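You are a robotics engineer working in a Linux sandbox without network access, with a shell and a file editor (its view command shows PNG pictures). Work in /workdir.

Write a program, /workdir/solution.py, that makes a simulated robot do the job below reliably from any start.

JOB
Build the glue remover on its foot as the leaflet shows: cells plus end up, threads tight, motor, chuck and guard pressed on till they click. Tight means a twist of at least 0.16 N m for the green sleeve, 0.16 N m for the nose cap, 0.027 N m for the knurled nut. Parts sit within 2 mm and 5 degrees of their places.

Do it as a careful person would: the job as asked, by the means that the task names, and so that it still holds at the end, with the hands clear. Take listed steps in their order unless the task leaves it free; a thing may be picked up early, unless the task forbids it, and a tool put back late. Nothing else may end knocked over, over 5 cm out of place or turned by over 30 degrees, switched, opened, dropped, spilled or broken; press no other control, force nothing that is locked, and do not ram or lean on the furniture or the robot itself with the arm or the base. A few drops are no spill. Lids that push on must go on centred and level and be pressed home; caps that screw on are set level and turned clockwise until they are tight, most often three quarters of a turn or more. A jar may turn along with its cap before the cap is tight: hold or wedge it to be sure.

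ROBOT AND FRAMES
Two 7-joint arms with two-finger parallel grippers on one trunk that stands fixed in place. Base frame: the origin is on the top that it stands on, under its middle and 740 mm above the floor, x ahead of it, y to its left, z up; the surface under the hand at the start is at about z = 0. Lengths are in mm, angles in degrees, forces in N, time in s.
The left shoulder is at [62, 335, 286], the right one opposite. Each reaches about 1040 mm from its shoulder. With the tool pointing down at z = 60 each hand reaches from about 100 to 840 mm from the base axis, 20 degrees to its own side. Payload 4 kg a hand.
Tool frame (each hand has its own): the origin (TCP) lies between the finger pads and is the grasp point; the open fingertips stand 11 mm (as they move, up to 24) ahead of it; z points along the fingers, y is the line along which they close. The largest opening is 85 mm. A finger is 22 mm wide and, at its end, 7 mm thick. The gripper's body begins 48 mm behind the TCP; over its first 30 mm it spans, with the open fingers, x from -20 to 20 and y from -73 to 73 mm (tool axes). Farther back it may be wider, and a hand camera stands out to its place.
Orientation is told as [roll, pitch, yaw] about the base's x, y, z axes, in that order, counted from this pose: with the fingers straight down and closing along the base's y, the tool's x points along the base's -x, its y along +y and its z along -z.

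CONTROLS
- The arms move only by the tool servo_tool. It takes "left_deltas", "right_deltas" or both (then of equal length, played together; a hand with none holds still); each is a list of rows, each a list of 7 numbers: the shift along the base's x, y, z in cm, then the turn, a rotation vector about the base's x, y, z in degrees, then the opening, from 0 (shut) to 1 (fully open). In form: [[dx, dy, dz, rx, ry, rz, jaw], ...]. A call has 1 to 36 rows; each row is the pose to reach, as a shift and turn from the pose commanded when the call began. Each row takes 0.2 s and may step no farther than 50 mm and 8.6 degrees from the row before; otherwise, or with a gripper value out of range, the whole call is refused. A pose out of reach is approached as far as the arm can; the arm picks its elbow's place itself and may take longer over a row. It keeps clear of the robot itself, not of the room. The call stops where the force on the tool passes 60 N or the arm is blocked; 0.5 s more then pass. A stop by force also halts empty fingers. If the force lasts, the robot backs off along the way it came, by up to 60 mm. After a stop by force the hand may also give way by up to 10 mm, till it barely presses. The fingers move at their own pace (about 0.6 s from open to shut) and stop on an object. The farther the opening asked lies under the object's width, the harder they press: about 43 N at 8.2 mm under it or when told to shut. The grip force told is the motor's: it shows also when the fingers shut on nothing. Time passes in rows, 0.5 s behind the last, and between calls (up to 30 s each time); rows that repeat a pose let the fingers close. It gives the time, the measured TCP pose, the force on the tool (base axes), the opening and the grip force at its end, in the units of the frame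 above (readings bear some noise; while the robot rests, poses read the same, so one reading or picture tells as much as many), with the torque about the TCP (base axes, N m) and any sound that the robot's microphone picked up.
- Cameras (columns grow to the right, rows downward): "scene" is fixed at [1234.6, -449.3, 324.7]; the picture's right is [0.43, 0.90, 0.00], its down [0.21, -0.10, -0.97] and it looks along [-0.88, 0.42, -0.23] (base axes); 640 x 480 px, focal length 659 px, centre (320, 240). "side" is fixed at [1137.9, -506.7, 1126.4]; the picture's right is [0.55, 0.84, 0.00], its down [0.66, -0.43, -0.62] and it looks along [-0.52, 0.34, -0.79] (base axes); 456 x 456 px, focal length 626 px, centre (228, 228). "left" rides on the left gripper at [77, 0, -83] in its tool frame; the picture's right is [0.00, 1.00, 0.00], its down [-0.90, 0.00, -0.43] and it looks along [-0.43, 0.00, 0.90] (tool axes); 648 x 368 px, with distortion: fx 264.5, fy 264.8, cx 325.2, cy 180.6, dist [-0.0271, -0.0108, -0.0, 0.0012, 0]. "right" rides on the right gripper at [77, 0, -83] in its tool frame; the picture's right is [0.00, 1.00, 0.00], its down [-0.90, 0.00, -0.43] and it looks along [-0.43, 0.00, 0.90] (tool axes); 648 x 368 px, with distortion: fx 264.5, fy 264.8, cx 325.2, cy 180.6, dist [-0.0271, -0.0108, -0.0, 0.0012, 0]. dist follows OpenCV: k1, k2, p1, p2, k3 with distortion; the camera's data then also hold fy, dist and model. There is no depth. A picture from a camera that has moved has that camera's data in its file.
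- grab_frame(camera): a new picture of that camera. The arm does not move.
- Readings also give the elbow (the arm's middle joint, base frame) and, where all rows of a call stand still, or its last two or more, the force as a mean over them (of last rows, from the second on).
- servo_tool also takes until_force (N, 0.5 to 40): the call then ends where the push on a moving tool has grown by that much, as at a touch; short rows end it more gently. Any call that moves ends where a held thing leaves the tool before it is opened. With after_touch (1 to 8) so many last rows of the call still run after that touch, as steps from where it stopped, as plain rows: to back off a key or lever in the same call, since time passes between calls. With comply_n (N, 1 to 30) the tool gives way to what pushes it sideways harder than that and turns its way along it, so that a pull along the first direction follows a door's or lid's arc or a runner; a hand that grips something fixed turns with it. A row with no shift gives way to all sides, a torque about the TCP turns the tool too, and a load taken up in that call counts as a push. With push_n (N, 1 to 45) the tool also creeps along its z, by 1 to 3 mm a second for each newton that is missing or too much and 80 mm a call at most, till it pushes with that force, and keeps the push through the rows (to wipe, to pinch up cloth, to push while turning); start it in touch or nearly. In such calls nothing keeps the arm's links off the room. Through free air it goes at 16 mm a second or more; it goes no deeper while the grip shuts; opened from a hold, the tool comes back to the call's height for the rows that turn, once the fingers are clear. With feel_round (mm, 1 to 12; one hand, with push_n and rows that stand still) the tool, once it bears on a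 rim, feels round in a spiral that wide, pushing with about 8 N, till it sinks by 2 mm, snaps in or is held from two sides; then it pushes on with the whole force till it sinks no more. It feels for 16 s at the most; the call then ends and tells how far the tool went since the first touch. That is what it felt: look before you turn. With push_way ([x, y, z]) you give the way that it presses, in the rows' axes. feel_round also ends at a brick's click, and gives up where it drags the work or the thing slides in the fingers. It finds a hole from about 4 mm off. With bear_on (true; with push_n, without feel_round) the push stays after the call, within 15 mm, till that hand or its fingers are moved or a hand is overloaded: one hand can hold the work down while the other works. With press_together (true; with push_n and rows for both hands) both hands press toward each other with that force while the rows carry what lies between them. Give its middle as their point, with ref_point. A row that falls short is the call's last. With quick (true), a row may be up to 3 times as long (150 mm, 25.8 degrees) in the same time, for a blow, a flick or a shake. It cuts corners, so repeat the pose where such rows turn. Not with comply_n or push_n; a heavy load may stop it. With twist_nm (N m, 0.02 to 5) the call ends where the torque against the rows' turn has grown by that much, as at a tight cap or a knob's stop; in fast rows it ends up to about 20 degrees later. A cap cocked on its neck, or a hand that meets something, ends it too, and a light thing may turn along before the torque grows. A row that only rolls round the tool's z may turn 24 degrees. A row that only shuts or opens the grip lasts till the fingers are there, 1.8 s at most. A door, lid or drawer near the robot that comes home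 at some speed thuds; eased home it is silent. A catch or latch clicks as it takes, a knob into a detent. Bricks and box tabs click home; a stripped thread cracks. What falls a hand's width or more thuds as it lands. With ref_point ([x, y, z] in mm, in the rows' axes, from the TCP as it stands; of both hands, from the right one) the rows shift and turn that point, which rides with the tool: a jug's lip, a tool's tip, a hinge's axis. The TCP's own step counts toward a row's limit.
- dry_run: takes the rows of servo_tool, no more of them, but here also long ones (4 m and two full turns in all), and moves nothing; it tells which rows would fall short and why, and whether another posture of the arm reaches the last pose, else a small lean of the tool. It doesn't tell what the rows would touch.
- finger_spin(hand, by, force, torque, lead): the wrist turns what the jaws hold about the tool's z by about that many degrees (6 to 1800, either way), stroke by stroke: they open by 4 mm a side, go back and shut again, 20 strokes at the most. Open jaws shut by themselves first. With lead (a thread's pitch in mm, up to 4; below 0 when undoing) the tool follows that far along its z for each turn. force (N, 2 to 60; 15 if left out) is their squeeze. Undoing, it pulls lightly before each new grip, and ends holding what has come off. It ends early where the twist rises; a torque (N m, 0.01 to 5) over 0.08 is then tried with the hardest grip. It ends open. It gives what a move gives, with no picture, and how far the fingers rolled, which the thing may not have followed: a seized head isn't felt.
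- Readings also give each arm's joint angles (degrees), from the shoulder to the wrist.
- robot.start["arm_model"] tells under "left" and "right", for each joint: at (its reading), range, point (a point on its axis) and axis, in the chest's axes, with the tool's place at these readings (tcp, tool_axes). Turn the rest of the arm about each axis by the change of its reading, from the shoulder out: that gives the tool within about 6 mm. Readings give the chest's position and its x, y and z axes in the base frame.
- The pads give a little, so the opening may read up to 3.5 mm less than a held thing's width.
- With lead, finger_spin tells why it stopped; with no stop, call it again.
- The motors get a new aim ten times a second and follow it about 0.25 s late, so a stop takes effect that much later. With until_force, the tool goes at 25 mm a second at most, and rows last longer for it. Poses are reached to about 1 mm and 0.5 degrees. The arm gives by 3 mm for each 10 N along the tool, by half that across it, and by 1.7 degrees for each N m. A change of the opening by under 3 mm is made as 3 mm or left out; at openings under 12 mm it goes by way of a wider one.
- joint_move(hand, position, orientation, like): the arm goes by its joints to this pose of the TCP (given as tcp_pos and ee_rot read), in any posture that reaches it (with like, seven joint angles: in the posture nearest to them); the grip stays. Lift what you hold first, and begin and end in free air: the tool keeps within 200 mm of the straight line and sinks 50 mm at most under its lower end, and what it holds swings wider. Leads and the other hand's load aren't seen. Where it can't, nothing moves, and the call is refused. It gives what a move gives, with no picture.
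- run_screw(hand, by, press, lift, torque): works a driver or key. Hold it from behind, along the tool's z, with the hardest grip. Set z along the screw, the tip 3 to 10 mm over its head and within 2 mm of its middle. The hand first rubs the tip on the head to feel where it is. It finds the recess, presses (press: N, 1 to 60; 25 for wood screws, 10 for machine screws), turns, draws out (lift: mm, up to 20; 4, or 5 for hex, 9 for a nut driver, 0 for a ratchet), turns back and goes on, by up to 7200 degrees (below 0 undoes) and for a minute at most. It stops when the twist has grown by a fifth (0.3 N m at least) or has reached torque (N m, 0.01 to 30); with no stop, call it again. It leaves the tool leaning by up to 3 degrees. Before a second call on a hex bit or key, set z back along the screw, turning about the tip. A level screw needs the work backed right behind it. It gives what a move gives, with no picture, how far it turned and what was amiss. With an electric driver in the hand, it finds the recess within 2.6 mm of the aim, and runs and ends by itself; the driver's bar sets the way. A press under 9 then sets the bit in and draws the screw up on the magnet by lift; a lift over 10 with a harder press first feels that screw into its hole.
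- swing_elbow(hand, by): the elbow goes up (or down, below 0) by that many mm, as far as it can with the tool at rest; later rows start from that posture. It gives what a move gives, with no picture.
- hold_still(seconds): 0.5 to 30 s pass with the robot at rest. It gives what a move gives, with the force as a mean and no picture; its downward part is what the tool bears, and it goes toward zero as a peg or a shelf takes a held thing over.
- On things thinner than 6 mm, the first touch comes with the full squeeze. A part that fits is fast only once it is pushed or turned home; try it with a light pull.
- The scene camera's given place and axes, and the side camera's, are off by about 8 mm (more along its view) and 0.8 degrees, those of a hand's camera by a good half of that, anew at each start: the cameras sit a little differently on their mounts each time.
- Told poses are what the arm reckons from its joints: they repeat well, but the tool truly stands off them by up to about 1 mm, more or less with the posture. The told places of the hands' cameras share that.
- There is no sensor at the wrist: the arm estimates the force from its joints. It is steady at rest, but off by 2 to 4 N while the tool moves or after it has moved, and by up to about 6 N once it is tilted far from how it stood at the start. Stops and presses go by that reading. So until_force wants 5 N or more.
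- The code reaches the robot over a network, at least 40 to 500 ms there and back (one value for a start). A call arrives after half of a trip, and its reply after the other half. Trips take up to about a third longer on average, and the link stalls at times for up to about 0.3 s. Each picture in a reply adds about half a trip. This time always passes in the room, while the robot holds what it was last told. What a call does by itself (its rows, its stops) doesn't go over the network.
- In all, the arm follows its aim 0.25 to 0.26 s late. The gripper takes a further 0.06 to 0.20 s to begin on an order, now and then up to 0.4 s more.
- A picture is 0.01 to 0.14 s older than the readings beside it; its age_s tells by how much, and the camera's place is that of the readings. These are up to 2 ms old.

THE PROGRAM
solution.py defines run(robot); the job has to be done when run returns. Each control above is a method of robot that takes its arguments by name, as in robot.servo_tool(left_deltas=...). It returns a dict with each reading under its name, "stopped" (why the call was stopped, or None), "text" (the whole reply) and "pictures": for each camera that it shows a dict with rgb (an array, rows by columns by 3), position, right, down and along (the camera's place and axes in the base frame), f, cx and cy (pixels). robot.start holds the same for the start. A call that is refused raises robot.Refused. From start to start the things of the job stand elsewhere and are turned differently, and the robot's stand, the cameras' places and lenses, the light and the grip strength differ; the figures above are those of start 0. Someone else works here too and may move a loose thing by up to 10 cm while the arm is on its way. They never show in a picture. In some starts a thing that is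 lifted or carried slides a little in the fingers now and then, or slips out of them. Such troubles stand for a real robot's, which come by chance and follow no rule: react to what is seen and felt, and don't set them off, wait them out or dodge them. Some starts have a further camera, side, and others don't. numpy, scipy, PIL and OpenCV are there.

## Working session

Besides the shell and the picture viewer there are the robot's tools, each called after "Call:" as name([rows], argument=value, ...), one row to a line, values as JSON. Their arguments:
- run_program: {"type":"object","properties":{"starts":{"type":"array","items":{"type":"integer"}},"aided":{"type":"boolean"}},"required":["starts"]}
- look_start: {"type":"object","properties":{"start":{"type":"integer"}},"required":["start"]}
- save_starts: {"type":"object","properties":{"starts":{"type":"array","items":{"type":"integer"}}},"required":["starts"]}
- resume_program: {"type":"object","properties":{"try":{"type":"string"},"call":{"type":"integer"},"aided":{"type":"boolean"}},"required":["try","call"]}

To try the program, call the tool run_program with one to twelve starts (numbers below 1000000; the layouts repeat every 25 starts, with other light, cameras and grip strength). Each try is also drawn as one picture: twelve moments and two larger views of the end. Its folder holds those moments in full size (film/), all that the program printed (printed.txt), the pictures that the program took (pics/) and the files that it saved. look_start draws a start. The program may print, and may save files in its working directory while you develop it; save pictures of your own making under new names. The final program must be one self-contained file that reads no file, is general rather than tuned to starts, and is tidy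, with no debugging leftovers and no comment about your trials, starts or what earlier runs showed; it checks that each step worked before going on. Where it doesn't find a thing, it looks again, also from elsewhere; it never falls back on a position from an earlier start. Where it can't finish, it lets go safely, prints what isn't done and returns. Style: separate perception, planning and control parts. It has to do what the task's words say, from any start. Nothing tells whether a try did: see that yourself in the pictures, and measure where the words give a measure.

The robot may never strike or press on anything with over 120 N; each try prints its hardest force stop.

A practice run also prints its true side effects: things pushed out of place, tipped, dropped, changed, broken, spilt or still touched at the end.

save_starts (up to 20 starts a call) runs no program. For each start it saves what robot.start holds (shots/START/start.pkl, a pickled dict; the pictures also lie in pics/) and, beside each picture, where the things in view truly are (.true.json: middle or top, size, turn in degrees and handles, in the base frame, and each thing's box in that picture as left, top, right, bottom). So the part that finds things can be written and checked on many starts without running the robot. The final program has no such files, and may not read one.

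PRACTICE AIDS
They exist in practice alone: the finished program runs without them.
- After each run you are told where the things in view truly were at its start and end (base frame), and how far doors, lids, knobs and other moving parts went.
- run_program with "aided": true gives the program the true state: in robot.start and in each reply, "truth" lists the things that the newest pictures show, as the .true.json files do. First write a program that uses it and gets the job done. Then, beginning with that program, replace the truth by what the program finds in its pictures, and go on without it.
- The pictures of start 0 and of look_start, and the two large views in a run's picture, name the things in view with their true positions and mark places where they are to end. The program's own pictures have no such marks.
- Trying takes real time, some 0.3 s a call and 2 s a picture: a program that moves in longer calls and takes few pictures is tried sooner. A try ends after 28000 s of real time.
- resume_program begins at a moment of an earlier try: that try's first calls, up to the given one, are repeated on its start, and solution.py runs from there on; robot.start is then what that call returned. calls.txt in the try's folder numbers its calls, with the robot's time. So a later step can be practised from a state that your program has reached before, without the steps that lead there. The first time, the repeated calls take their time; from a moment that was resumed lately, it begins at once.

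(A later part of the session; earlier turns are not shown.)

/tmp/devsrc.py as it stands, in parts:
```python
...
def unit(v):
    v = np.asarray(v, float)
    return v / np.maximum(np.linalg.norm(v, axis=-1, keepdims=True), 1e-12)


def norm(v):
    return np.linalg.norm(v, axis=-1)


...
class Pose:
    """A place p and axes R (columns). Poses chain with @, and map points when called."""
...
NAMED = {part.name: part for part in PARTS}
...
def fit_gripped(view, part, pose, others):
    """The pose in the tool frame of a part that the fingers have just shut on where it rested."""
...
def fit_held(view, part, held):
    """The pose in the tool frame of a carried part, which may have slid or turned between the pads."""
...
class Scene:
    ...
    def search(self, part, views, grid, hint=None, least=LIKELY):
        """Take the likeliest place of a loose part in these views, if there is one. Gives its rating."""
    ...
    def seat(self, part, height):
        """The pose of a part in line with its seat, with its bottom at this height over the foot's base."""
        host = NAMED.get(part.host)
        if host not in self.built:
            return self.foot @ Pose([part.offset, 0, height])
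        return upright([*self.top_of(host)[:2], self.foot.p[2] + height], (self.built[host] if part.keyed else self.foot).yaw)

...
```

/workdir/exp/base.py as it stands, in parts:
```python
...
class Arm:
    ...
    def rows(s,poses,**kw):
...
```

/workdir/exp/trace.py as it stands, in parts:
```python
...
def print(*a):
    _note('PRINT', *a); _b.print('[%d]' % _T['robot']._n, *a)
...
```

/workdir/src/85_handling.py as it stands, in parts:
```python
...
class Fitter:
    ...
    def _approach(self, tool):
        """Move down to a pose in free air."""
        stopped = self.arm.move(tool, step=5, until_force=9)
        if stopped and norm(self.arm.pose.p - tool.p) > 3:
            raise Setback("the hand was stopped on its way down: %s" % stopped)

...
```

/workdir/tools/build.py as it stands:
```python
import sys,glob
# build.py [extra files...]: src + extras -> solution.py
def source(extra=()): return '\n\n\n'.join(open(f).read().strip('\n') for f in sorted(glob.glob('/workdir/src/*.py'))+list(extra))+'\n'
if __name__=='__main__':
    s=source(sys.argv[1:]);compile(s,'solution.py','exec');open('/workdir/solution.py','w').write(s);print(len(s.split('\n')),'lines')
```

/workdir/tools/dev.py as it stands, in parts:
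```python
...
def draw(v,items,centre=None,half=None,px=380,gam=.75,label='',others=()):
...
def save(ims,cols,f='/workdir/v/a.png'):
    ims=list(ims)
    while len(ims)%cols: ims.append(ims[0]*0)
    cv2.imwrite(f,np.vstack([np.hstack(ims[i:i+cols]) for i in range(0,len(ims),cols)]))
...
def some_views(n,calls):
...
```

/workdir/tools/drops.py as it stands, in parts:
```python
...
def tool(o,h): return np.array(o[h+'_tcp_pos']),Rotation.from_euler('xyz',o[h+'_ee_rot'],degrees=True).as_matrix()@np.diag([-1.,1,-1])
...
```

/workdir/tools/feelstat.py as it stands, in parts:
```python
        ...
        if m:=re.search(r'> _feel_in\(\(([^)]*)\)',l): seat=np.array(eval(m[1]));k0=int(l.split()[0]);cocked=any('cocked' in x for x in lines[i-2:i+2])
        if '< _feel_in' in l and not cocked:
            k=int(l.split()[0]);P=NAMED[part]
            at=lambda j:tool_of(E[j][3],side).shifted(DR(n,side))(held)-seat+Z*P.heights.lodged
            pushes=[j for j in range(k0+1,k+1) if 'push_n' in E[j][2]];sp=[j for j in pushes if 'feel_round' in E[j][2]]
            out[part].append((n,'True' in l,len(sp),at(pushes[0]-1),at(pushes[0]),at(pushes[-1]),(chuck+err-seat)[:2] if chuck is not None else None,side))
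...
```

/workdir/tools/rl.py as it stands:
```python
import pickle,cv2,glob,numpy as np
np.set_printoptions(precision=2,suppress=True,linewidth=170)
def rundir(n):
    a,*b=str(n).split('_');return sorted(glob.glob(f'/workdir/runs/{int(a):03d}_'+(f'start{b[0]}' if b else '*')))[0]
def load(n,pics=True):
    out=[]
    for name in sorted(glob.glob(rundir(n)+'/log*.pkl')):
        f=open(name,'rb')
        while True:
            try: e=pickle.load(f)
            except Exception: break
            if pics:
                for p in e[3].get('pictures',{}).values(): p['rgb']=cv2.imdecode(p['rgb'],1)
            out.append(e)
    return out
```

```bash
cd /workdir && sed -n 60,140p tools/dev.py; cat src/40_scene.py
```

```text
    z=0 if z<2 else PLATE_TOP if 12<z<15 else z
    return p.shape,p.resting(SIDE if side else UP if t['tilt']<90 else DOWN,[*t['centre'][:2],z],t['yaw']-90*(t['name']=='rod guard' and side))
def remount(n):
    import pickle,json,os
    f=rundir(n)+'/meta.pkl';tags,m,leaf=pickle.load(open(f,'rb'));V=[v for v in all_views(n) if v.call not in dict(tags)]
    for h in m:
        if not m[h][2]: continue
        F=Pose(*m[h][2]);S=[]
        for v in V:
            if v.side==h: v.camera=v.told@Pose(*m[h][:2]);r,q=settle([v],FOOT,F,[4,4,4,1,1,1]);S+=[(v,*e) for e in screw_pixels(v,q)]
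        a,b,e=solve_mount(S,F);print(n,h,len(S),a,rotvec(a.R),b,round(e,2));m[h]=(a.p,a.R,(b.p,b.R))
    pickle.dump((tags,m,leaf),open(f,'wb'))
def scene_of(F,Lf):
    S=Scene.__new__(Scene);S.foot,S.leaflet,S.block,S.loose,S.built,S.ruled_out,S.last_seen=F,Lf,None,{},{},[],{};S.posts=[(POST,Pose(p)) for p in([0,0,0],[60,330,0],[60,-330,0])];return S
exec(open('/workdir/exp/trace.py').read().split('def _pack')[1].join(['def _pack','']).split('_build_next =')[0])
def states(n):
    import pickle
    f=open(rundir(n)+'/states.pkl','rb');S=[]
    while True:
        try:S.append(pickle.load(f))
        except EOFError:return S
def job_at(n,call=1e9):
    """the saved job state at the last part start before this call"""
    return _restore(None,[s for s in states(n) if s[0]<=call][-1][2])
def run_views(n):
    A=job_at(n).crew.arms;V={}
    for k,name,kw,o,dt in load(n):
        for h,a in A.items():
            if h+'_grip_width' in o: a.width=o[h+'_grip_width']
            if name=='grab_frame' and h in o['pictures']: v=V[k]=a.view_of(o['pictures'][h]);v.call,v.truth,v.side=k,o.get('truth'),h
    return V
def truth(v,name): return [t for t in v.truth or [] if name in t['name']]
def some_views(n,calls):
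    A=job_at(n).crew.arms;V={}
    for k,name,kw,o,dt in load(n,False):
        for h,a in A.items():
            if h+'_grip_width' in o: a.width=o[h+'_grip_width']
            if k in calls and name=='grab_frame' and h in o['pictures']:
                v=V[k]=a.view_of({**o['pictures'][h],'rgb':cv2.imdecode(o['pictures'][h]['rgb'],1)});v.call,v.side=k,h
    return V
# ======================================================================================
# Perception: what is known of the table
# ======================================================================================

class Scene:
    """Where the things are, as far as the pictures have shown. Parts are loose on the table, or built
    on the foot; a part that is neither is in the hand or has to be searched for."""

    FAINT, LIKELY, SURE, PLAIN = 0.08, 0.2, 0.33, 0.55

    def __init__(self, views, foot, shoulders):
        self.foot = facing_mat(views, foot)
        self.leaflet = max((search_leaflet([view], self.foot) for view in views), key=lambda fit: fit[0])[1]
        self.posts = [(POST, Pose([*p[:2], 0])) for p in [*shoulders, np.zeros(3)]]
        self.block, self.loose, self.built, self.last_seen, self.ruled_out = None, {}, {}, {}, []

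    def pose_of(self, part):
        return self.built.get(part) or self.loose.get(part)

    def forget(self, part):
        if self.pose_of(part) is not None:
            self.last_seen[part] = self.pose_of(part).p
        self.built.pop(part, None)
        self.loose.pop(part, None)

    def things(self, but=None):
        """All that stands on the table, as (shape, pose)."""
        return [(FOOT, self.foot), (LEAFLET, self.leaflet), (LEAFLET_STAND, self.leaflet)] \
            + [(BLOCK, self.block), (PEDESTAL, self.block)] * (self.block is not None) \
            + [(part.shape, pose) for part, pose in {**self.loose, **self.built}.items() if part is not but]

    def near(self, point, but=None):
        """The things that might hide something at this point."""
        return [(shape, pose) for shape, pose in self.things(but)
                if shape not in (LEAFLET, LEAFLET_STAND) and norm((pose(shape.middle) - point)[:2]) < shape.reach + 70]

    def walls(self):
        """The walls, as (normal, offset): the room is where normal @ point < offset."""
        behind, left = self.foot.R[:, 1], -self.foot.R[:, 0]
        return [(behind, behind @ self.foot.p + TABLE_HIGH[1]), (left, left @ self.foot.p - TABLE_LOW[0])]

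    def ground(self, points):
        """These points, moved to the top of whatever is under them."""
        points = np.array(points, float)
        points[..., 2] = MAT_TOP
        for shape, pose, top in ((FOOT, self.foot, PLATE_TOP), (BLOCK, self.block, BLOCK_TOP)):
            if pose is not None:
                points[..., 2] += top * (np.abs(pose.local(points)[..., :2]) < shape.high[:2]).all(-1)
        return points

    def underfoot(self, part, pose):
        """The free height under a part, or a slender part's upper end, if it doesn't rest on the top below it."""
        gap = pose.p[2] - part.lift(slope_of(pose)) - self.ground(pose(part.shape.middle * (1 + part.slender)))[2]
        return gap if gap > 3 else 0.0

    # ---- loose things

    def grid_round(self, point, reach):
        middle = self.foot.local(point)[:2].clip(TABLE_LOW + 40, TABLE_HIGH - 40)
        return plan_grid(self.foot, np.maximum(middle - reach, TABLE_LOW + 5), np.minimum(middle + reach, TABLE_HIGH - 15))

    def update(self, views, grid):
        """Forget the parts that these views show to be gone, and search a grid for the missing ones.
        Gives the ratings of the searches."""
        self.follow_block(views, grid)
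        ratings = {}
        for part in sorted(PARTS, key=lambda part: -part.shape.areas.sum()):
            if part in self.loose and self._gone(views, part):
                self.forget(part)
            if self.pose_of(part) is None:
                ratings[part] = self.search(part, views, grid)
        return ratings

    def _gone(self, views, part):
        shape, pose = part.shape, self.loose[part]
        others = self.near(pose.p, part)
        views = [view for view in best_views(views, shape, pose, others) if view.scale(pose.p) * part.radius > 4]
        return bool(views) and colour_score(views, shape, pose, others) < 0.15 \
            and bare_share(views, pose(shape.points), others) > 0.5

    def follow_block(self, views, grid):
        """Fit the parts block anew, and search for it if it is unknown or has moved."""
        before, fits = self.block, [(self.SURE, None)]
        if before is not None:
            if not best_views(views, BLOCK, before):
                return
            fits.append(settle(views, BLOCK, before, [1.5, 2, 0, 0, 0, 0.7]))
            grid = self.grid_round(before.p, 230)
        if fits[-1][0] < 0.68:
            masks = [view.uncovered(self.things()[:3] + self.posts) for view in views]
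            evidence = plan_evidence(views, masks, ("block", "pine"), grid + Z * BLOCK_TOP)
            for (p, yaw), slide in itertools.product(patches([(evidence, BLOCK.points)], grid, np.arange(0, 180, 4), 2),
                                                     range(-36, 37, 9)):
                guess = upright(p * [1, 1, 0] + Z * MAT_TOP, yaw) @ Pose(X * slide)
                score, pose = settle(views, BLOCK, guess, [8, 8, 0, 0, 0, 4])
                fits.append((score - 0.05, pose))
        pose = max(fits, key=lambda fit: fit[0])[1]
        if pose is not None:
            self.move_block(pose if before is None else upright(pose.p, before.yaw + wrap(pose.yaw - before.yaw, 180)))

    def move_block(self, pose):
        before, self.block = self.block, pose
        for part, place in self.loose.items():
            if self.on_stand(part, place, before) and before.gap(pose)[0] > 4:
                self.loose[part] = pose @ before.inv() @ place

    def search(self, part, views, grid, hint=None, least=LIKELY):
        """Take the likeliest place of a loose part in these views, if there is one. Gives its rating."""
        span = min(6 if part.slender else 12, part.shape.reach / 2)
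        stands = [self.block @ upright((0, 0, 0), yaw) @ Pose(part.stand) for yaw in (0, 180)] \
            if part.stand and self.block else []
        score, pose = self._best(part, [fit_resting(views, part, stand, self.near(stand.p, part), 4, 1.0)
                                        for stand in stands])
        if score > (self.FAINT if part.slender else self.LIKELY):
            score += self.SURE
            if part.flat and self.block.local(pose.p)[0] > 0:
                self.block = self.block.turned(turn(Z * 180))
        else:
            guesses = [hint] * (hint is not None) + list(self._guesses(part, views, grid))
            score, pose = self._best(part, [self._fit_loose(part, views, guess, span) for guess in guesses])
        if score > least:
            self.loose[part] = pose
        return score

    def _guesses(self, part, views, grid):
        """Poses at which the pictures suggest a part."""
        masks = [view.uncovered([thing for thing in self.things(part) if thing[1] is not self.block] + self.posts)
                 for view in views]
        for slope in [UP, SIDE][part.slender:1 + (SIDE in part.rests)]:
            rest, yaws = part.resting(slope), range(0, 180, 5) if part.slender else range(0, 360, 15) if slope else [0]
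            evidence = plan_evidence(views, masks, part.colours, self.ground(grid) + Z * rest(Z * part.centre)[2])
            count = 5 if part.slender else 1 if slope and part.flat else 3
            for p, yaw in patches([(evidence, rest(part.shape.points))], grid, yaws, count):
                yield part.resting(slope, self.ground(p), yaw)
        if part.radius < 15 and not part.slender and norm(grid - self.foot.p).min() < 40:
            tower = self.tower()
            for x, y in itertools.product((-38, 0, 38), (-20, 20)):
                pose = part.resting(UP, self.foot([x, y, PLATE_TOP]))
                yield seek(best_views(views, part.shape, pose, tower), part.shape, pose, 19, (0,), tower, self.foot.R, 27)

    def _fit_loose(self, part, views, guess, span):
        others = self.near(guess.p, part)
        score, pose = fit_resting(views, part, guess, others, span)
        grounded = self._grounded(part, pose)
        if norm(grounded(part.shape.middle) - pose(part.shape.middle)) > 2:
            return fit_resting(views, part, grounded, others, span)
        return score, pose

    def _grounded(self, part, pose):
        """The nearest pose at which a part rests on the top under it."""
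        return part.resting(part.rest_of(pose), self.ground(pose(part.shape.middle)), heading(pose.axis))

    def _best(self, part, fits):
        """The best of these fits that is possible."""
        return max((fit for fit in fits if fit[0] > 0 and self._possible(part, fit[1])), key=lambda fit: fit[0],
                   default=(0.0, None))

    def _possible(self, part, pose):
        """Whether a pose is neither ruled out nor inside another thing. Hollow parts may sit round built ones."""
        centre = pose(part.shape.middle)
        core = centre + (pose(part.shape.points[::7]) - centre) * 0.4

        def within(shape, place):
            return (np.abs(place.local(core) - shape.middle) < 0.7 * (shape.high - shape.middle)).all(1).mean() > 0.5

        def cuts(shape, place):
            return shape.contains(place.local(pose(part.flesh))).mean() > (0.04 if shape is part.shape else 0.35)

        held_up = lies(pose) or not part.slender or self.on_stand(part, pose, self.block) or self.on_tower(part, pose)
        return held_up and (norm((centre - self.foot.p)[:2]) > 23 or centre[2] > 33) \
            and not any(other is part and norm(centre - place) < 10 for other, place in self.ruled_out) \
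            and not any(within(other.shape, place) for other, place in self.loose.items() if other is not part) \
            and not any(cuts(other.shape, place) for other, place in self.built.items() if other is not part)

    def rule_out(self, part, pose):
        self.ruled_out.append((part, pose(part.shape.middle)))
        self.forget(part)

    def identify(self, part, views, rough):
        """Tell from close views how a part rests or leans near a rough pose. Gives the rating, the pose
        and its lead over the best fit that points another way."""
        middle, others = rough(part.shape.middle), self.near(rough.p, part)

        def fits_from(guess):
            score, pose = fit_leaning(views, part, guess, others)
            grounded = self._grounded(part, pose)
            close = norm(grounded(part.shape.middle) - pose(part.shape.middle)) < 4 and grounded.axis @ pose.axis > 0.95
            return [(score - 0.06, pose)] * bool(part.leans(pose) or self.underfoot(part, pose)) \
                + [fit_resting(views, part, grounded, others) for _ in range(int(close))]

        if self.on_stand(part, rough, self.block):
            fits = [fit_resting(views, part, rough, others, 4, 1.0)]
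            if part.slender and fits[0][0] > self.FAINT:
                return fits[0][0] + self.SURE, fits[0][1], 1.0
        else:
            options = [self._grounded(part, rough)] + [part.resting(rest, self.ground(middle)) for rest in (UP, DOWN)
                                                       if rest in part.rests and rest != part.rest_of(rough)]
            fits = [fit_resting(views, part, option, others, 4) for option in options] + fits_from(rough)
        if self._best(part, fits)[0] < self.PLAIN:
            for guess in seek_freely(best_views(views, part.shape, rough, others), part.shape, middle + 4 * Z,
                                     20 if self.on_tower(part, rough) else min(6 + part.shape.reach / 2, 18), others):
                fits += fits_from(guess)
        if self._best(part, fits)[0] == 0:
            return 0.0, None, 0.0
        fits += fits_from(part.reversed(self._best(part, fits)[1]))
        score, pose = self._best(part, fits)
        if part.shape is CELL:
            lead = plus_end_lead(views, pose, others)
            return score, pose if lead > 0 else part.reversed(pose), abs(lead) / 4
        if part.slender:
            ends = pose(np.outer([0, part.height], Z))
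            freedom = 2 * ends[:, 2] - self.ground(ends)[:, 2]
            return score, pose if freedom[1] >= freedom[0] else part.reversed(pose), 1.0
        rivals = [other for other, place in fits if place.axis @ pose.axis < 0.5]
        return score, pose, score - max(rivals, default=0.0)

    @staticmethod
    def on_stand(part, pose, block):
        return bool(part.stand) and block is not None and slope_of(pose) < 5 \
            and norm(np.abs(block.local(pose.p)) - np.abs(part.stand)) < 9

    def sharpen_round(self, part, views):
        """Fit the close neighbours of a part anew."""
        centre = self.loose[part](part.shape.middle)
        for other, pose in list(self.loose.items()):
            if other is not part and not other.stand \
                    and norm(pose(other.shape.middle) - centre) < part.shape.reach + other.shape.reach + 30:
                score, pose = fit_resting(views, other, pose, self.near(pose.p, other), 4)
                if score > self.SURE:
                    self.loose[other] = pose

    # ---- the foot and what is built on it

    def rebase(self, foot):
        """Take over another reckoning of the foot's place."""
        change = foot @ self.foot.inv()
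        self.foot, self.built = foot, {part: change @ pose for part, pose in self.built.items()}

    def on_tower(self, part, pose):
        return norm((pose(part.shape.middle) - self.foot.p)[:2]) < 30 and self.underfoot(part, pose) > 0

    def tower(self, but=None):
        return [(FOOT, self.foot)] + [(part.shape, pose) for part, pose in self.built.items() if part is not but]

    def tower_top(self, but=None):
        return max(self.foot.local(pose(shape.points))[:, 2].max() for shape, pose in self.tower(but))

    def top_of(self, part):
        return self.built[part](Z * part.shape.high[2])

    def seat(self, part, height):
        """The pose of a part in line with its seat, with its bottom at this height over the foot's base."""
        host = NAMED.get(part.host)
        if host not in self.built:
            return self.foot @ Pose([part.offset, 0, height])
        return upright([*self.top_of(host)[:2], self.foot.p[2] + height], (self.built[host] if part.keyed else self.foot).yaw)

    def misplacement(self, view, but=None, others=()):
        """How far the tower seems to stand off its known place in this view, which is the arm's error."""
        return refine([view], Group(self.tower(but)), Pose(), [0.8, 0.8, 0.5, 0, 0, 0], others=others,
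                      reaches=(3, 2, 1.5, 1.5)).p

    def measure(self, part, views, heights):
        """Fit a part on the tower, trying these heights of its bottom. Gives its rating and pose."""
        others, fits = self.tower(part), []
        for height in heights:
            pose = refine(views, part.shape, self.seat(part, height), [0.8, 0.8, 2, 3, 3, 3 * part.keyed], others=others)
            fits.append((rating(views, part.shape, pose, others), pose))
        return max(fits, key=lambda fit: fit[0])
```

```bash
cd /workdir && cat > tools/heldpics.py <<'EOF'
# heldpics.py RUN part call:held... : zoom of held part pictures with the gripped model drawn
import sys,re;exec(open('/workdir/tools/dev.py').read())
def held_of(n,call):
    for l in open(rundir(n)+'/trace.txt'):
        if int(l.split()[0])==call and ('fit_gripped' in l or 'fit_held' in l):
            m=re.findall(r'\(([-\d.]+), ([-\d.]+), ([-\d.]+)\)/ax\[([-\d.]+), ([-\d.]+), ([-\d.]+)\]',l)[-1];v=np.array(m,float);a=unit(v[3:])
            x=unit(np.cross(Y,a));return Pose(v[:3],np.array([x,np.cross(a,x),a]).T),re.search(r'fit_\w+\(([a-z ]+),',l)[1]
if __name__=='__main__':
    ims=[]
    for a in sys.argv[1:]:
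        n,cs=a.split(':');cs=list(map(int,cs.split(',')));V=some_views(n,cs)
        for c in cs:
            h,name=held_of(n,c);v=V[c];p=NAMED[name];ims+=[draw(v,[],(v.tool@h)(p.shape.middle),p.shape.reach*1.1,label='%s %d'%(n,c)),draw(v,[(p.shape,v.tool@h)],half=p.shape.reach*1.1)]
    save(ims,4)
EOF
OMP_NUM_THREADS=1 python3 tools/heldpics.py 064_170:200,206 064_161:765,773
```

```text
Traceback (most recent call last):
  File "/workdir/tools/heldpics.py", line 13, in <module>
    h,name=held_of(n,c);v=V[c];p=NAMED[name];ims+=[draw(v,[],(v.tool@h)(p.shape.middle),p.shape.reach*1.1,label='%s %d'%(n,c)),draw(v,[(p.shape,v.tool@h)],half=p.shape.reach*1.1)]
           ~~~~~~~^^^^^
  File "/workdir/tools/heldpics.py", line 5, in held_of
    if int(l.split()[0])==call and ('fit_gripped' in l or 'fit_held' in l):
       ~~~^^^^^^^^^^^^^^
ValueError: invalid literal for int() with base 10: 'green'
```

View /workdir/v/a.png

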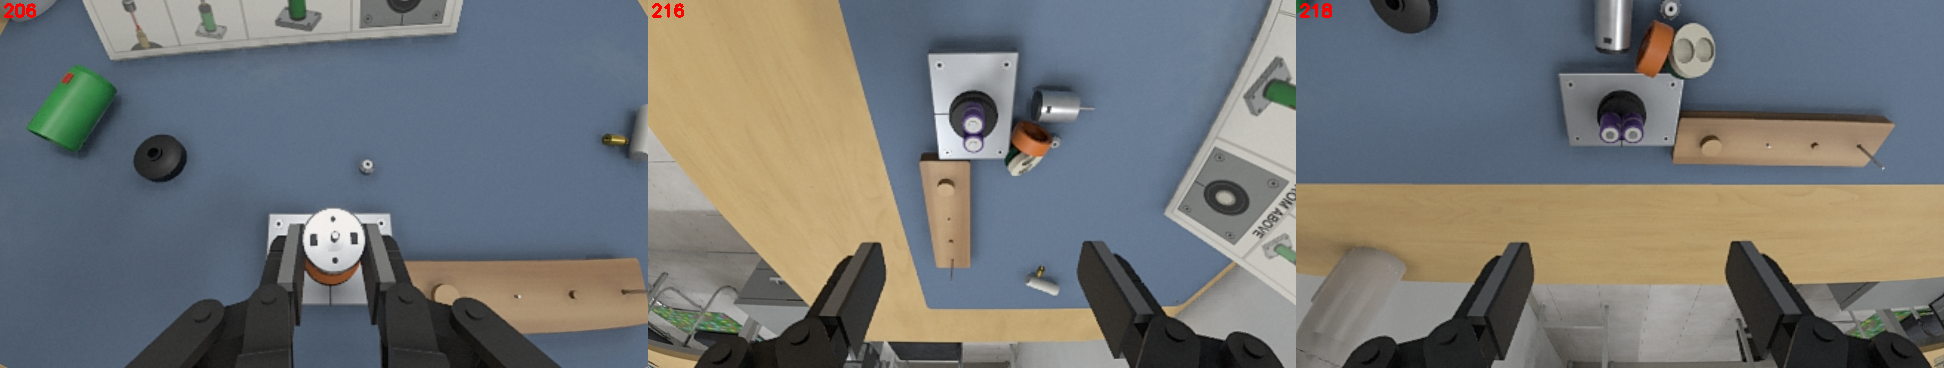

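```bash
cd /workdir && sed -i 's/if int(l.split()\[0\])==call and/if l.split()[:1]==[str(call)] and/' tools/heldpics.py && OMP_NUM_THREADS=1 python3 tools/heldpics.py 064_170:200,206 064_161:765,773 && sed -n 175,267p src/35_search.py
```

```text
        return pose
    return refine(views, shape, pose @ upright((0, 0, 0), best), [1, 1, 0, 0, 0, 3], pose.R, others, (1.5, 1.5, 1.5))


def fit_resting(views, part, pose, others=(), span=0.0, wobble=0.0):
    """Fit a part that rests on a top, where it may lean by wobble. Gives its rating and pose."""
    shape, lying = part.shape, abs(pose.axis[2]) < 0.97
    views = best_views(views, shape, pose, others)
    if span:
        pose = seek(views, shape, pose, span, (-18, -9, 0, 9, 18) if lying else (0,), others)
    score, pose = settle(views, shape, pose, [6, 6, 0, wobble, wobble, 10 * lying], others)
    if part.keyed and score > 0.1 and not lying:
        pose = turned_to_marks(views, shape, pose, others)
    return loose_rating(views, shape, pose, others), pose


def fit_leaning(views, part, pose, others):
    """Fit a part at any slope and height. Gives its rating and pose."""
    views = best_views(views, part.shape, pose, others)
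    pose = refine(views, part.plain, pose, [5, 5, 5, 12, 12, 0], pose.R, others, (7, 5, 4, 3))
    if part.keyed and edge_score(views, part.plain, pose, others) > 0.2:
        pose = turned_to_marks(views, part.shape, pose, others)
    pose = refine(views, part.shape, pose, [3, 3, 3, 8, 8, 3 * part.keyed], pose.R, others, (3, 2.5, 2, 1.5))
    return loose_rating(views, part.shape, pose, others), pose


def streak_score(views, pose, low, high, others):
    """How much the pictures show a thin line along a pose's axis, between two heights."""
    points, score = pose(np.outer(np.arange(low, high + 1, 2), Z)), 0.0
    for view in views:
        pixels = view.project(points)
        along = unit(pixels[-1] - pixels[0])
        odds = view.streak(pixels[:, None] + np.outer([-1, 0, 1], along @ [[0, 1], [-1, 0]]), along).max(1)
        score += (odds * unhidden(view, points, others)).mean() / len(views)
    return score


def loose_rating(views, shape, pose, others):
    """The rating of a thing with bare ground round it. A lying rod shows as a streak that ends where it does."""
    score, bare = rating(views, shape, pose, others), surround_score(views, shape, pose, others)
    if shape is ROD and lies(pose):
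        own, *beyond = (streak_score(views, pose, *span, others) for span in ((2, 48), (-23, -7), (57, 73)))
        score = np.sqrt(score) * (own - 0.7 * max(beyond))
    return score * (0.3 + 0.7 * bare)


def plus_end_lead(views, pose, others=()):
    """From -1 to 1: how clearly a cell's bright plus end is the one that its axis points to."""
    angle = np.radians(np.arange(0, 360, 30))
    rings = np.vstack([r * np.c_[np.cos(angle), np.sin(angle), 0 * angle] for r in (2.0, 4.0, 5.5)])
    got, total = 0.0, 0.3
    for view, (end, height) in itertools.product(views, ((1, 34.3), (-1, 0.0))):
        points = pose(rings + Z * height)
        weight = max(end * pose.axis @ unit(view.camera.p - points[0]) - 0.3, 0) * unhidden(view, points, others) / len(rings)
        brightness = sample(tints_of(view.rgb) - view.mat, view.project(points)[None])[0, :, 2]
        got += end * weight.sum() * np.clip((brightness.mean() + 0.75) / 0.3, -1, 1)
        total += weight.sum()
    return got / total


def level_axes(tool):
    """Upright axes whose y is nearest to the line along which the fingers close."""
    closing = unit(tool.R[:, 1] * [1, 1, 0])
    return np.array([np.cross(closing, Z), closing, Z]).T


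def fit_gripped(view, part, pose, others):
    """The pose in the tool frame of a part that the fingers have just shut on where it rested."""
    closing = view.tool.R[:, 1]
    crosswise = abs(pose.axis @ closing) < 0.7
    if crosswise:
        pose = pose.turned(swing(pose.axis, pose.axis - closing * (pose.axis @ closing)), pose(part.shape.middle))
    pose = pose.shifted(-closing * view.tool.local(pose(Z * part.height / 2))[1])
    freedom = [0.05 if part.slender else 1.0, 0.3, 0.3, 0.2, 0.3, 1.0 if part.keyed else 0.3]
    return view.tool.inv() @ refine([view], part.shape, pose, freedom, level_axes(view.tool), others, (4, 3, 2, 1.5, 1.5))


def fit_held(view, part, held):
    """The pose in the tool frame of a carried part, which may have slid or turned between the pads."""
    shape, expected, closing = part.shape, view.tool @ held, view.tool.R[:, 1]
    fits = [(edge_score([view], shape, expected) + 0.2, expected)]
    if not part.slender:
        sight = unit(expected(shape.middle) - view.camera.p)
        axes = np.array([np.cross(closing, sight), 0.05 * closing, closing]).T
        for start in [expected] + [seek([view], shape, expected.shifted(sight * depth), 9, range(-20, 21, 5), axes=axes, steps=19)
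                                   for depth in (-6, -3, 0, 3, 6, 9, 12)]:
            pose = refine([view], shape, start, [2, 0.2, 2, 0.2, 4, 0.2], view.tool.R)
            slide = norm(pose(shape.middle) - expected(shape.middle))
            fits.append((edge_score([view], shape, pose) - 0.008 * slide, pose))
    best = max(fits, key=lambda fit: fit[0])[1]
    if part.keyed:
        best = turned_to_marks([view], shape, best, (), range(-30, 31, 3), 8)
    return view.tool.inv() @ best
```

View /workdir/v/a.png

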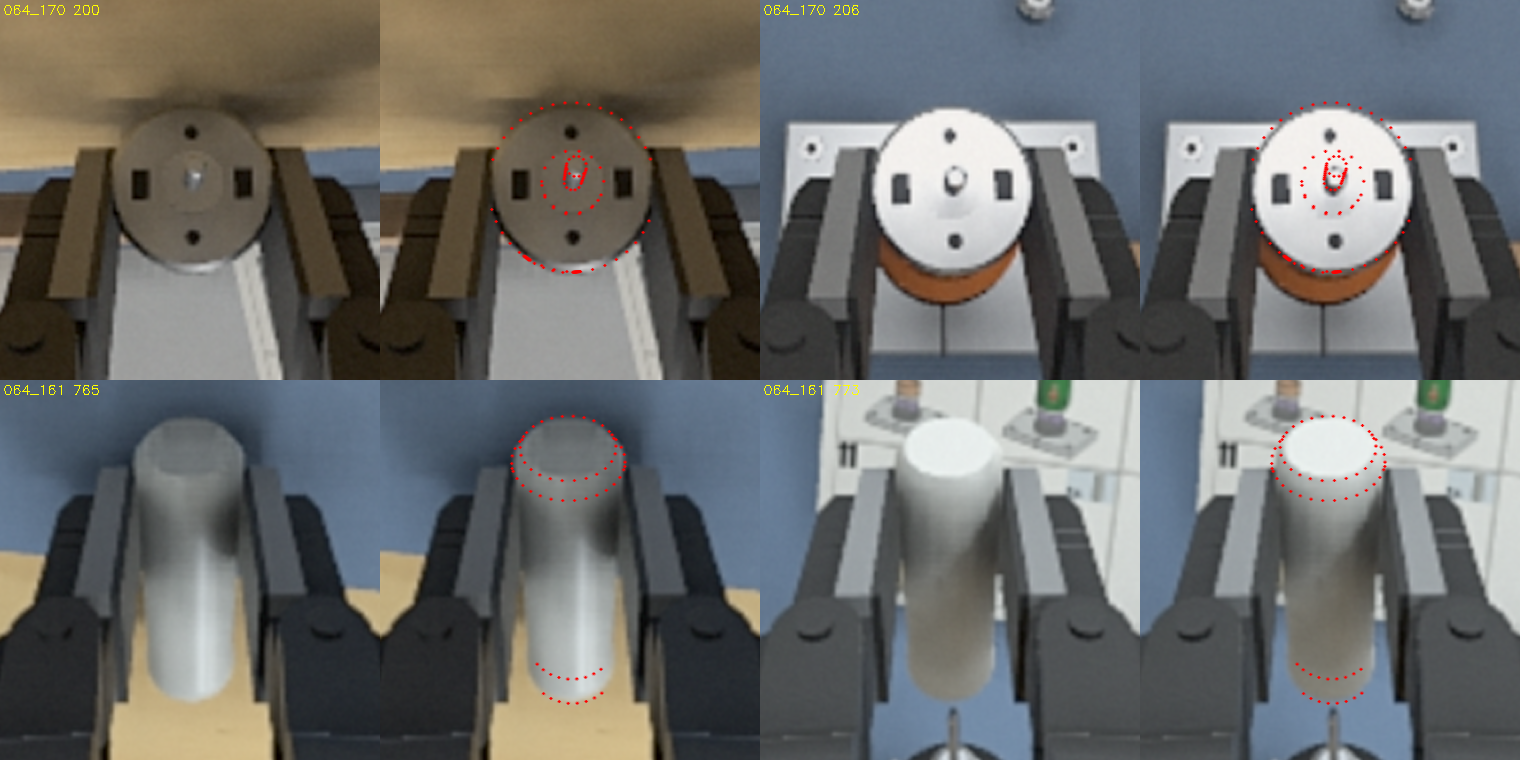

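```bash
cd /workdir && cat > tools/ins.py <<'EOF'
# ins.py PART RUNS...: one line per insertion: held, misplacement, final height, lateral force changes
import sys,re,glob
part=sys.argv[1]
for r in sys.argv[2:]:
  for d in sorted(glob.glob('/workdir/runs/%s_start*'%r)):
    L=open(d+'/trace.txt').read().split('\n');cur=None
    for i,l in enumerate(L):
        if 'fit_gripped(%s'%part in l: g=l.split()[0]
        if 'fit_held(%s'%part in l:
            m=re.findall(r'\(([-\d.]+), ([-\d.]+), ([-\d.]+)\)/ax\[([-\d.]+), ([-\d.]+), ([-\d.]+)\]',l)
            if not m or 'misplacement' not in L[i+1]: continue
            h=list(map(float,m[-1]));c=l.split()[0];mis=L[i+1].split('->')[-1].strip();rows=[]
            for k in L[i+2:i+60]:
                if t:=re.search(r'tcp\((.*?)\) F\[(.*?)\]',k): rows.append((eval(t[1]),eval(t[2]),'F' if 'feel_round' in k else 'p' if 'push_n' in k else 's' if 'until_force' in k else '.'))
                if s:=re.search(r'> _feel_in\(\((.*?)\)',k): seat=eval(s[1])
                if '< _feel_in' in k: ok='True' in k;break
            else: continue
            if not ok: rows=rows[:max(j for j,r in enumerate(rows) if r[2] in 'Fp')+1]
            import numpy as np
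            up=-(np.array(h[:3])@np.array(h[3:]));e=rows[-1];r0=next((rows[j-1] for j in range(1,len(rows)) if rows[j][2]=='s'),rows[0])
            dirn=np.array(seat[:2])-np.array(r0[0][:2]);dirn/=np.linalg.norm(dirn)+1e-9;dF=np.array(e[1][:2])-r0[1][:2];dp=np.array(e[0][:2])-r0[0][:2]
            print(d[-8:].replace('start',''),g,c,'tilt %3.0f'%np.degrees(np.arccos(-h[5])),'up %.0f'%up,'dz %.1f'%(e[0][2]-up-seat[2]),'dF fwd %.1f side %.1f'%(dF@dirn,dirn[0]*dF[1]-dirn[1]*dF[0]),'dp fwd %.1f side %.1f'%(dp@dirn,dirn[0]*dp[1]-dirn[1]*dp[0]),''.join(r[2] for r in rows if r[2]!='.'),'' if ok else 'FAIL')
EOF
python3 tools/ins.py motor, 059 061 064
```

```text
136 274 282 tilt  66 up 37 dz -0.2 dF fwd -0.7 side -0.3 dp fwd 0.0 side -0.7 ssp 
137 245 252 tilt  45 up 40 dz -0.7 dF fwd -0.2 side -1.5 dp fwd 0.1 side -0.3 ssp 
138 253 261 tilt  78 up 32 dz 0.0 dF fwd -1.2 side 0.5 dp fwd -0.5 side -0.6 ssp 
139 265 271 tilt  45 up 40 dz -0.3 dF fwd -1.4 side 0.6 dp fwd -0.1 side 0.9 ssp 
140 356 365 tilt  66 up 36 dz 0.1 dF fwd -0.5 side 0.9 dp fwd 0.3 side -1.0 ssp 
141 235 242 tilt  78 up 32 dz -0.1 dF fwd 0.8 side -1.4 dp fwd 0.4 side 0.4 ssp 
142 292 299 tilt  66 up 37 dz 0.6 dF fwd 0.0 side -0.0 dp fwd 0.1 side -0.6 ssp 
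143 290 298 tilt  90 up 27 dz -0.2 dF fwd -0.5 side 1.3 dp fwd 0.4 side -0.3 ssp 
144 432 439 tilt  56 up 40 dz -0.9 dF fwd -0.1 side 0.6 dp fwd 0.3 side -0.2 ssp 
145 199 205 tilt  45 up 40 dz -0.5 dF fwd 0.7 side 1.9 dp fwd 0.5 side -0.6 ssp 
146 280 287 tilt  56 up 40 dz -0.5 dF fwd -0.8 side 0.7 dp fwd -0.7 side -0.3 ssp 
147 212 219 tilt  56 up 40 dz -1.1 dF fwd -1.3 side -0.7 dp fwd 1.3 side -0.2 ssp 
148 285 291 tilt  45 up 39 dz 0.3 dF fwd 0.3 side 0.0 dp fwd 0.1 side -1.1 ssp 
149 276 285 tilt  66 up 31 dz -0.0 dF fwd -1.3 side 0.7 dp fwd 0.5 side -0.3 ssp 
150 233 240 tilt  78 up 31 dz 3.1 dF fwd 3.2 side -1.6 dp fwd -0.5 side 0.7 sspF FAIL
150 353 360 tilt  56 up 40 dz -0.9 dF fwd -0.9 side 0.3 dp fwd 0.3 side -0.6 ssp 
151 224 232 tilt  45 up 41 dz -1.6 dF fwd -2.8 side 1.6 dp fwd -0.1 side -0.2 ssp 
152 241 248 tilt  90 up 27 dz 1.1 dF fwd -0.5 side 1.1 dp fwd -0.4 side -0.5 ssp 
153 303 311 tilt  56 up 40 dz -2.5 dF fwd 0.5 side -2.7 dp fwd 1.0 side -0.0 ssp 
154 251 258 tilt  45 up 40 dz 0.7 dF fwd -1.1 side -0.9 dp fwd 0.0 side 0.4 ssp 
155 215 221 tilt  56 up 39 dz -0.3 dF fwd -0.9 side 0.7 dp fwd 0.3 side -0.1 ssp 
156 242 248 tilt  56 up 40 dz 0.1 dF fwd -0.6 side 0.9 dp fwd -0.3 side -0.7 ssp 
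157 294 301 tilt  56 up 38 dz 0.3 dF fwd 0.0 side -0.2 dp fwd -0.4 side 0.0 ssp 
158 309 317 tilt  56 up 38 dz -0.3 dF fwd 0.7 side 1.0 dp fwd 0.4 side -0.5 ssp 
159 285 292 tilt  90 up 25 dz 0.4 dF fwd 1.3 side 0.2 dp fwd 0.4 side -0.2 ssp 
160 219 227 tilt  66 up 30 dz 0.1 dF fwd 1.9 side 2.4 dp fwd 0.4 side -0.1 ssp 
161 340 348 tilt  66 up 38 dz 0.4 dF fwd -0.7 side -0.4 dp fwd 0.1 side -0.2 ssp 
162 224 231 tilt  45 up 40 dz -0.2 dF fwd -0.6 side 1.1 dp fwd 0.0 side -1.0 ssp 
163 299 307 tilt  78 up 32 dz -0.5 dF fwd 0.4 side -0.6 dp fwd -0.3 side -0.3 ssp 
164 289 295 tilt  45 up 40 dz -1.1 dF fwd 0.0 side 0.5 dp fwd 0.0 side 0.0 ssp 
165 352 360 tilt  66 up 30 dz -0.7 dF fwd -2.2 side 2.4 dp fwd 0.2 side -0.3 ssp 
166 342 349 tilt  78 up 32 dz -0.4 dF fwd 0.3 side -0.8 dp fwd 0.3 side -0.2 ssp 
167 329 336 tilt  66 up 38 dz -0.8 dF fwd -0.2 side 0.9 dp fwd 0.3 side -0.4 ssp 
169 255 262 tilt  78 up 32 dz -0.1 dF fwd 0.6 side -1.0 dp fwd -0.2 side -0.5 ssp 
170 200 206 tilt  45 up 39 dz 1.3 dF fwd -2.2 side 0.6 dp fwd -0.0 side -0.6 ssp 
171 257 264 tilt  78 up 32 dz -0.7 dF fwd -0.4 side 0.1 dp fwd -0.2 side 0.0 ssp 
```

```bash
cd /workdir && python3 tools/ins.py "rod guard" 059 061 064
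```

```text
137 579 587 tilt  56 up 53 dz 1.0 dF fwd 0.9 side -1.2 dp fwd -0.9 side -0.2 ssp 
138 619 626 tilt  78 up 55 dz 0.8 dF fwd -0.9 side -1.2 dp fwd 0.8 side -0.3 ssp 
139 621 628 tilt  66 up 68 dz -0.1 dF fwd -0.9 side 1.8 dp fwd 0.7 side 0.3 ssp 
140 1189 1197 tilt  56 up 69 dz 0.0 dF fwd -3.9 side -1.9 dp fwd 1.0 side 0.8 sspF 
141 616 624 tilt  78 up 36 dz -0.2 dF fwd 0.1 side 1.5 dp fwd -0.8 side 1.5 sspspspF 
142 610 617 tilt  56 up 69 dz 1.0 dF fwd -0.4 side 0.6 dp fwd -0.5 side -0.5 ssp 
143 655 661 tilt  56 up 68 dz 0.9 dF fwd -0.8 side 0.3 dp fwd -0.0 side -0.9 ssp 
144 758 766 tilt  90 up 42 dz -0.7 dF fwd 1.1 side -0.9 dp fwd 0.0 side -1.3 sspF 
145 603 610 tilt  56 up 69 dz 0.4 dF fwd -0.3 side -0.1 dp fwd -0.8 side 0.5 ssp 
146 595 602 tilt  56 up 69 dz 0.9 dF fwd -1.4 side -0.1 dp fwd -0.3 side 0.2 ssp 
147 542 549 tilt  78 up 44 dz 0.0 dF fwd -2.4 side -1.7 dp fwd 0.0 side 0.3 ssp 
148 609 617 tilt  56 up 69 dz 0.1 dF fwd 1.0 side 0.7 dp fwd 1.4 side -1.1 sspF 
149 960 967 tilt  78 up 55 dz 0.4 dF fwd -0.1 side -0.6 dp fwd 0.3 side 0.2 ssp 
150 697 704 tilt  90 up 32 dz -0.3 dF fwd 0.4 side -1.9 dp fwd -0.4 side -0.1 ssp 
151 534 542 tilt  78 up 55 dz -0.4 dF fwd -0.9 side 1.4 dp fwd -0.1 side 0.1 ssp 
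152 584 591 tilt  56 up 70 dz 0.4 dF fwd 0.0 side -1.4 dp fwd 0.0 side 0.0 ssp 
153 655 662 tilt  56 up 70 dz 0.6 dF fwd 0.1 side 1.3 dp fwd 0.8 side -1.4 sspF 
154 598 605 tilt  56 up 70 dz 2.5 dF fwd 0.6 side 4.3 dp fwd 0.2 side -0.6 sspF FAIL
154 598 619 tilt  56 up 70 dz 2.4 dF fwd 2.0 side 5.8 dp fwd -0.2 side -0.3 sspF FAIL
154 598 633 tilt  56 up 70 dz 1.9 dF fwd 0.8 side 3.9 dp fwd -2.6 side 1.6 sspFspF FAIL
154 676 683 tilt  56 up 70 dz 0.8 dF fwd 3.3 side 4.7 dp fwd -5.0 side -2.4 sspFspFspF FAIL
154 676 700 tilt  56 up 70 dz 0.9 dF fwd 0.8 side 7.8 dp fwd -4.3 side -1.4 sspspF 
155 525 536 tilt 105 up 42 dz -0.8 dF fwd 0.2 side 1.5 dp fwd -0.7 side 0.3 ssp 
156 599 605 tilt  56 up 70 dz 0.7 dF fwd 2.6 side 1.5 dp fwd -1.8 side -1.2 sspF 
157 730 737 tilt  56 up 38 dz 1.7 dF fwd -0.5 side 1.3 dp fwd 0.1 side 0.9 sspF FAIL
157 769 776 tilt  55 up 71 dz 0.3 dF fwd -0.1 side -2.2 dp fwd -0.3 side 0.5 ssp 
158 653 662 tilt  66 up 67 dz 1.0 dF fwd -2.5 side 0.1 dp fwd -0.3 side -0.5 ssp 
159 659 670 tilt 105 up 51 dz 1.7 dF fwd 0.1 side 2.0 dp fwd 0.6 side -3.4 sspFspF 
160 570 577 tilt  56 up 38 dz 1.1 dF fwd -0.2 side 0.8 dp fwd -0.3 side -0.1 ssp 
161 765 773 tilt  78 up 56 dz 1.4 dF fwd 0.7 side 6.1 dp fwd -1.2 side -2.1 sspspF FAIL
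161 765 786 tilt  78 up 56 dz 1.0 dF fwd 2.9 side 1.5 dp fwd -5.1 side -0.1 sspFspF FAIL
161 765 803 tilt  81 up 56 dz -0.9 dF fwd 2.8 side -4.7 dp fwd -5.4 side 0.3 sspF 
162 551 558 tilt  66 up 67 dz 0.0 dF fwd -0.9 side 0.2 dp fwd -1.3 side 0.2 sspF 
163 674 680 tilt  90 up 55 dz -0.2 dF fwd -4.4 side -3.1 dp fwd -1.4 side -0.9 ssp 
164 618 625 tilt  66 up 68 dz 0.4 dF fwd 1.2 side 0.8 dp fwd 0.3 side -0.5 ssp 
165 713 721 tilt  56 up 69 dz 0.8 dF fwd -1.2 side 0.6 dp fwd 1.1 side 0.1 ssp 
166 699 707 tilt  78 up 36 dz 0.8 dF fwd 0.9 side 0.6 dp fwd -0.0 side -0.1 ssp 
167 669 676 tilt  56 up 69 dz -0.4 dF fwd -0.0 side 0.4 dp fwd -0.2 side -0.5 ssp 
169 597 605 tilt  90 up 42 dz -0.5 dF fwd -2.4 side -2.4 dp fwd -0.4 side 0.2 ssp 
171 656 663 tilt  56 up 69 dz 0.5 dF fwd 1.7 side 0.9 dp fwd 0.1 side -0.5 ssp 
```

```bash
cd /workdir && cat > solution.py <<'EOF'
import numpy as np, cv2
def run(robot):
    def show(tag):
        for cam in ("right", "scene"):
            r = robot.grab_frame(camera=cam)
            cv2.imwrite("%s_%s.png" % (tag, cam), r["pictures"][cam]["rgb"][..., ::-1])
            print(tag, cam, [(t["name"][:9], np.round(t["centre"], 1).tolist(), round(t["tilt"], 1)) for t in r["truth"] if abs(t["centre"][0] - 500) < 70 and abs(t["centre"][1]) < 60 and "nut" not in t["name"]])
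    def go(dz, jaw, n=3, **k):
        r = robot.servo_tool(right_deltas=[[0, 0, dz * (i + 1) / n / 10, 0, 0, 0, jaw / 85] for i in range(n)], **k)
        print(r["right_tcp_pos"], r["right_wrist_force"], r["right_wrist_torque"], r["right_grip_width"], r.get("heard"))
    show("a")
    go(0, 41.7); show("b")
    go(30, 41.7, 5); show("c")
EOF
```

```text
(no output)
```

Call:
resume_program(try="064_start170", call=209, aided=true)

```text
start 170: the program ran to its end; ended at 493 s after 8 calls; force stops 0; side effects: none; picture: runs/065_start170/film.png
truly, at the start (base frame, mm): purple cell middle [625.0, -233.0, 18.0], turned -119.0 degrees; purple cell middle [497.0, 75.0, 18.0], turned 35.0 degrees; contact bridge middle [446.0, -137.0, 8.0], turned -67.0 degrees; round board middle [590.0, -67.0, 27.0], turned -1.0 degrees; motor cup middle [291.0, -7.0, 8.0], turned 15.0 degrees; steel rod middle [750.0, -69.0, 28.0], turned -1.0 degrees; silver motor middle [550.0, -186.0, 14.0], turned -110.0 degrees; green sleeve middle [236.0, 110.0, 23.0], turned 71.0 degrees; nose cap middle [331.0, 61.0, 10.0], turned -86.0 degrees; brass chuck middle [809.0, 80.0, 6.0], turned -5.0 degrees; knurled nut middle [537.0, 50.0, 6.0], turned -90.0 degrees; rod guard middle [846.0, 88.0, 10.0], turned -35.0 degrees; leaflet middle [440.0, 306.0, 133.0], turned 5.0 degrees; parts block middle [665.0, -68.0, 13.0], turned -1.0 degrees
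truly, at the end (base frame, mm): purple cell middle [510.0, -35.0, 36.0], turned -70.0 degrees; purple cell middle [491.0, -35.0, 36.0], turned 30.0 degrees; contact bridge middle [493.0, -5.0, 39.0], turned 1.0 degrees; round board middle [489.0, -4.0, 32.0], turned 12.0 degrees; motor cup middle [492.0, 15.0, 29.0], turned 6.0 degrees; steel rod middle [750.0, -69.0, 28.0], turned -1.0 degrees; silver motor middle [497.0, 42.0, 16.0], turned 114.0 degrees; green sleeve middle [236.0, 110.0, 23.0], turned 71.0 degrees; nose cap middle [331.0, 61.0, 10.0], turned -86.0 degrees; brass chuck middle [809.0, 80.0, 6.0], turned -5.0 degrees; knurled nut middle [537.0, 50.0, 6.0], turned -90.0 degrees; rod guard middle [846.0, 88.0, 10.0], turned -35.0 degrees; parts block middle [665.0, -68.0, 13.0], turned -1.0 degrees; leaflet middle [440.0, 306.0, 133.0], turned 5.0 degrees
a right [('purple ce', [510.0, -35.0, 36.0], 0), ('purple ce', [491.0, -35.0, 36.0], 0), ('contact b', [500.0, -35.0, 57.0], 2), ('round boa', [501.0, -34.0, 59.0], 2), ('motor cup', [501.0, -34.0, 66.0], 2), ('silver mo', [501.0, -36.0, 96.0], 3)]
a scene [('purple ce', [510.0, -35.0, 36.0], 0), ('purple ce', [491.0, -35.0, 36.0], 0), ('contact b', [500.0, -35.0, 57.0], 2), ('round boa', [501.0, -34.0, 59.0], 2), ('motor cup', [501.0, -34.0, 66.0], 2), ('silver mo', [501.0, -36.0, 96.0], 3)]
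[500.8, -51.0, 107.2] [1.8, 1.7, -0.2] [-0.17, 0.19, 0.27] 42.6 None
b right [('purple ce', [510.0, -35.0, 36.0], 0), ('purple ce', [491.0, -35.0, 36.0], 0), ('contact b', [493.0, -5.0, 39.0], 158), ('round boa', [489.0, -4.0, 32.0], 172), ('motor cup', [492.0, 15.0, 29.0], 120), ('silver mo', [497.0, 42.0, 16.0], 115)]
b scene [('purple ce', [510.0, -35.0, 36.0], 0), ('purple ce', [491.0, -35.0, 36.0], 0), ('contact b', [493.0, -5.0, 39.0], 158), ('round boa', [489.0, -4.0, 32.0], 172), ('motor cup', [492.0, 15.0, 29.0], 120), ('silver mo', [497.0, 42.0, 16.0], 115)]
[500.4, -50.2, 133.2] [2.1, 2.1, -0.4] [-0.15, 0.36, 0.43] 42.6 None
c right [('purple ce', [510.0, -35.0, 36.0], 0), ('purple ce', [491.0, -35.0, 36.0], 0), ('contact b', [493.0, -5.0, 39.0], 158), ('round boa', [489.0, -4.0, 32.0], 172), ('motor cup', [492.0, 15.0, 29.0], 120), ('silver mo', [497.0, 42.0, 16.0], 115)]
c scene [('purple ce', [510.0, -35.0, 36.0], 0), ('purple ce', [491.0, -35.0, 36.0], 0), ('contact b', [493.0, -5.0, 39.0], 158), ('round boa', [489.0, -4.0, 32.0], 172), ('motor cup', [492.0, 15.0, 29.0], 120), ('silver mo', [497.0, 42.0, 16.0], 115)]
```

```bash
cd /workdir && cat > exp/rel.py <<'EOF'
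import numpy as np, cv2
def run(robot):
    def show(tag):
        r = robot.grab_frame(camera="right")
        print(tag, [(t["name"][:9], np.round(t["centre"], 1).tolist(), round(t["tilt"], 1)) for t in r["truth"] if abs(t["centre"][0] - 500) < 70 and abs(t["centre"][1]) < 60 and ("bridge" in t["name"] or "motor" in t["name"])])
    def go(d, jaw, n=3, **k):
        r = robot.servo_tool(right_deltas=[[*(np.array(d) * (i + 1) / n / 10).tolist(), 0, 0, 0, jaw / 85] for i in range(n)], **k)
        print(r["right_tcp_pos"], r["right_wrist_force"], r["right_wrist_torque"], r["right_grip_width"], r["right_gripper_force"], r.get("heard"))
    O = (0, 0, 0)
    STEPS
EOF
sed 's/STEPS/go(O, 0); show("a"); go(O, 23); go(O, 26.5); show("b"); go(O, 30); show("c"); go(O, 41.7); show("d")/' exp/rel.py > solution.py
```

```text
(no output)
```

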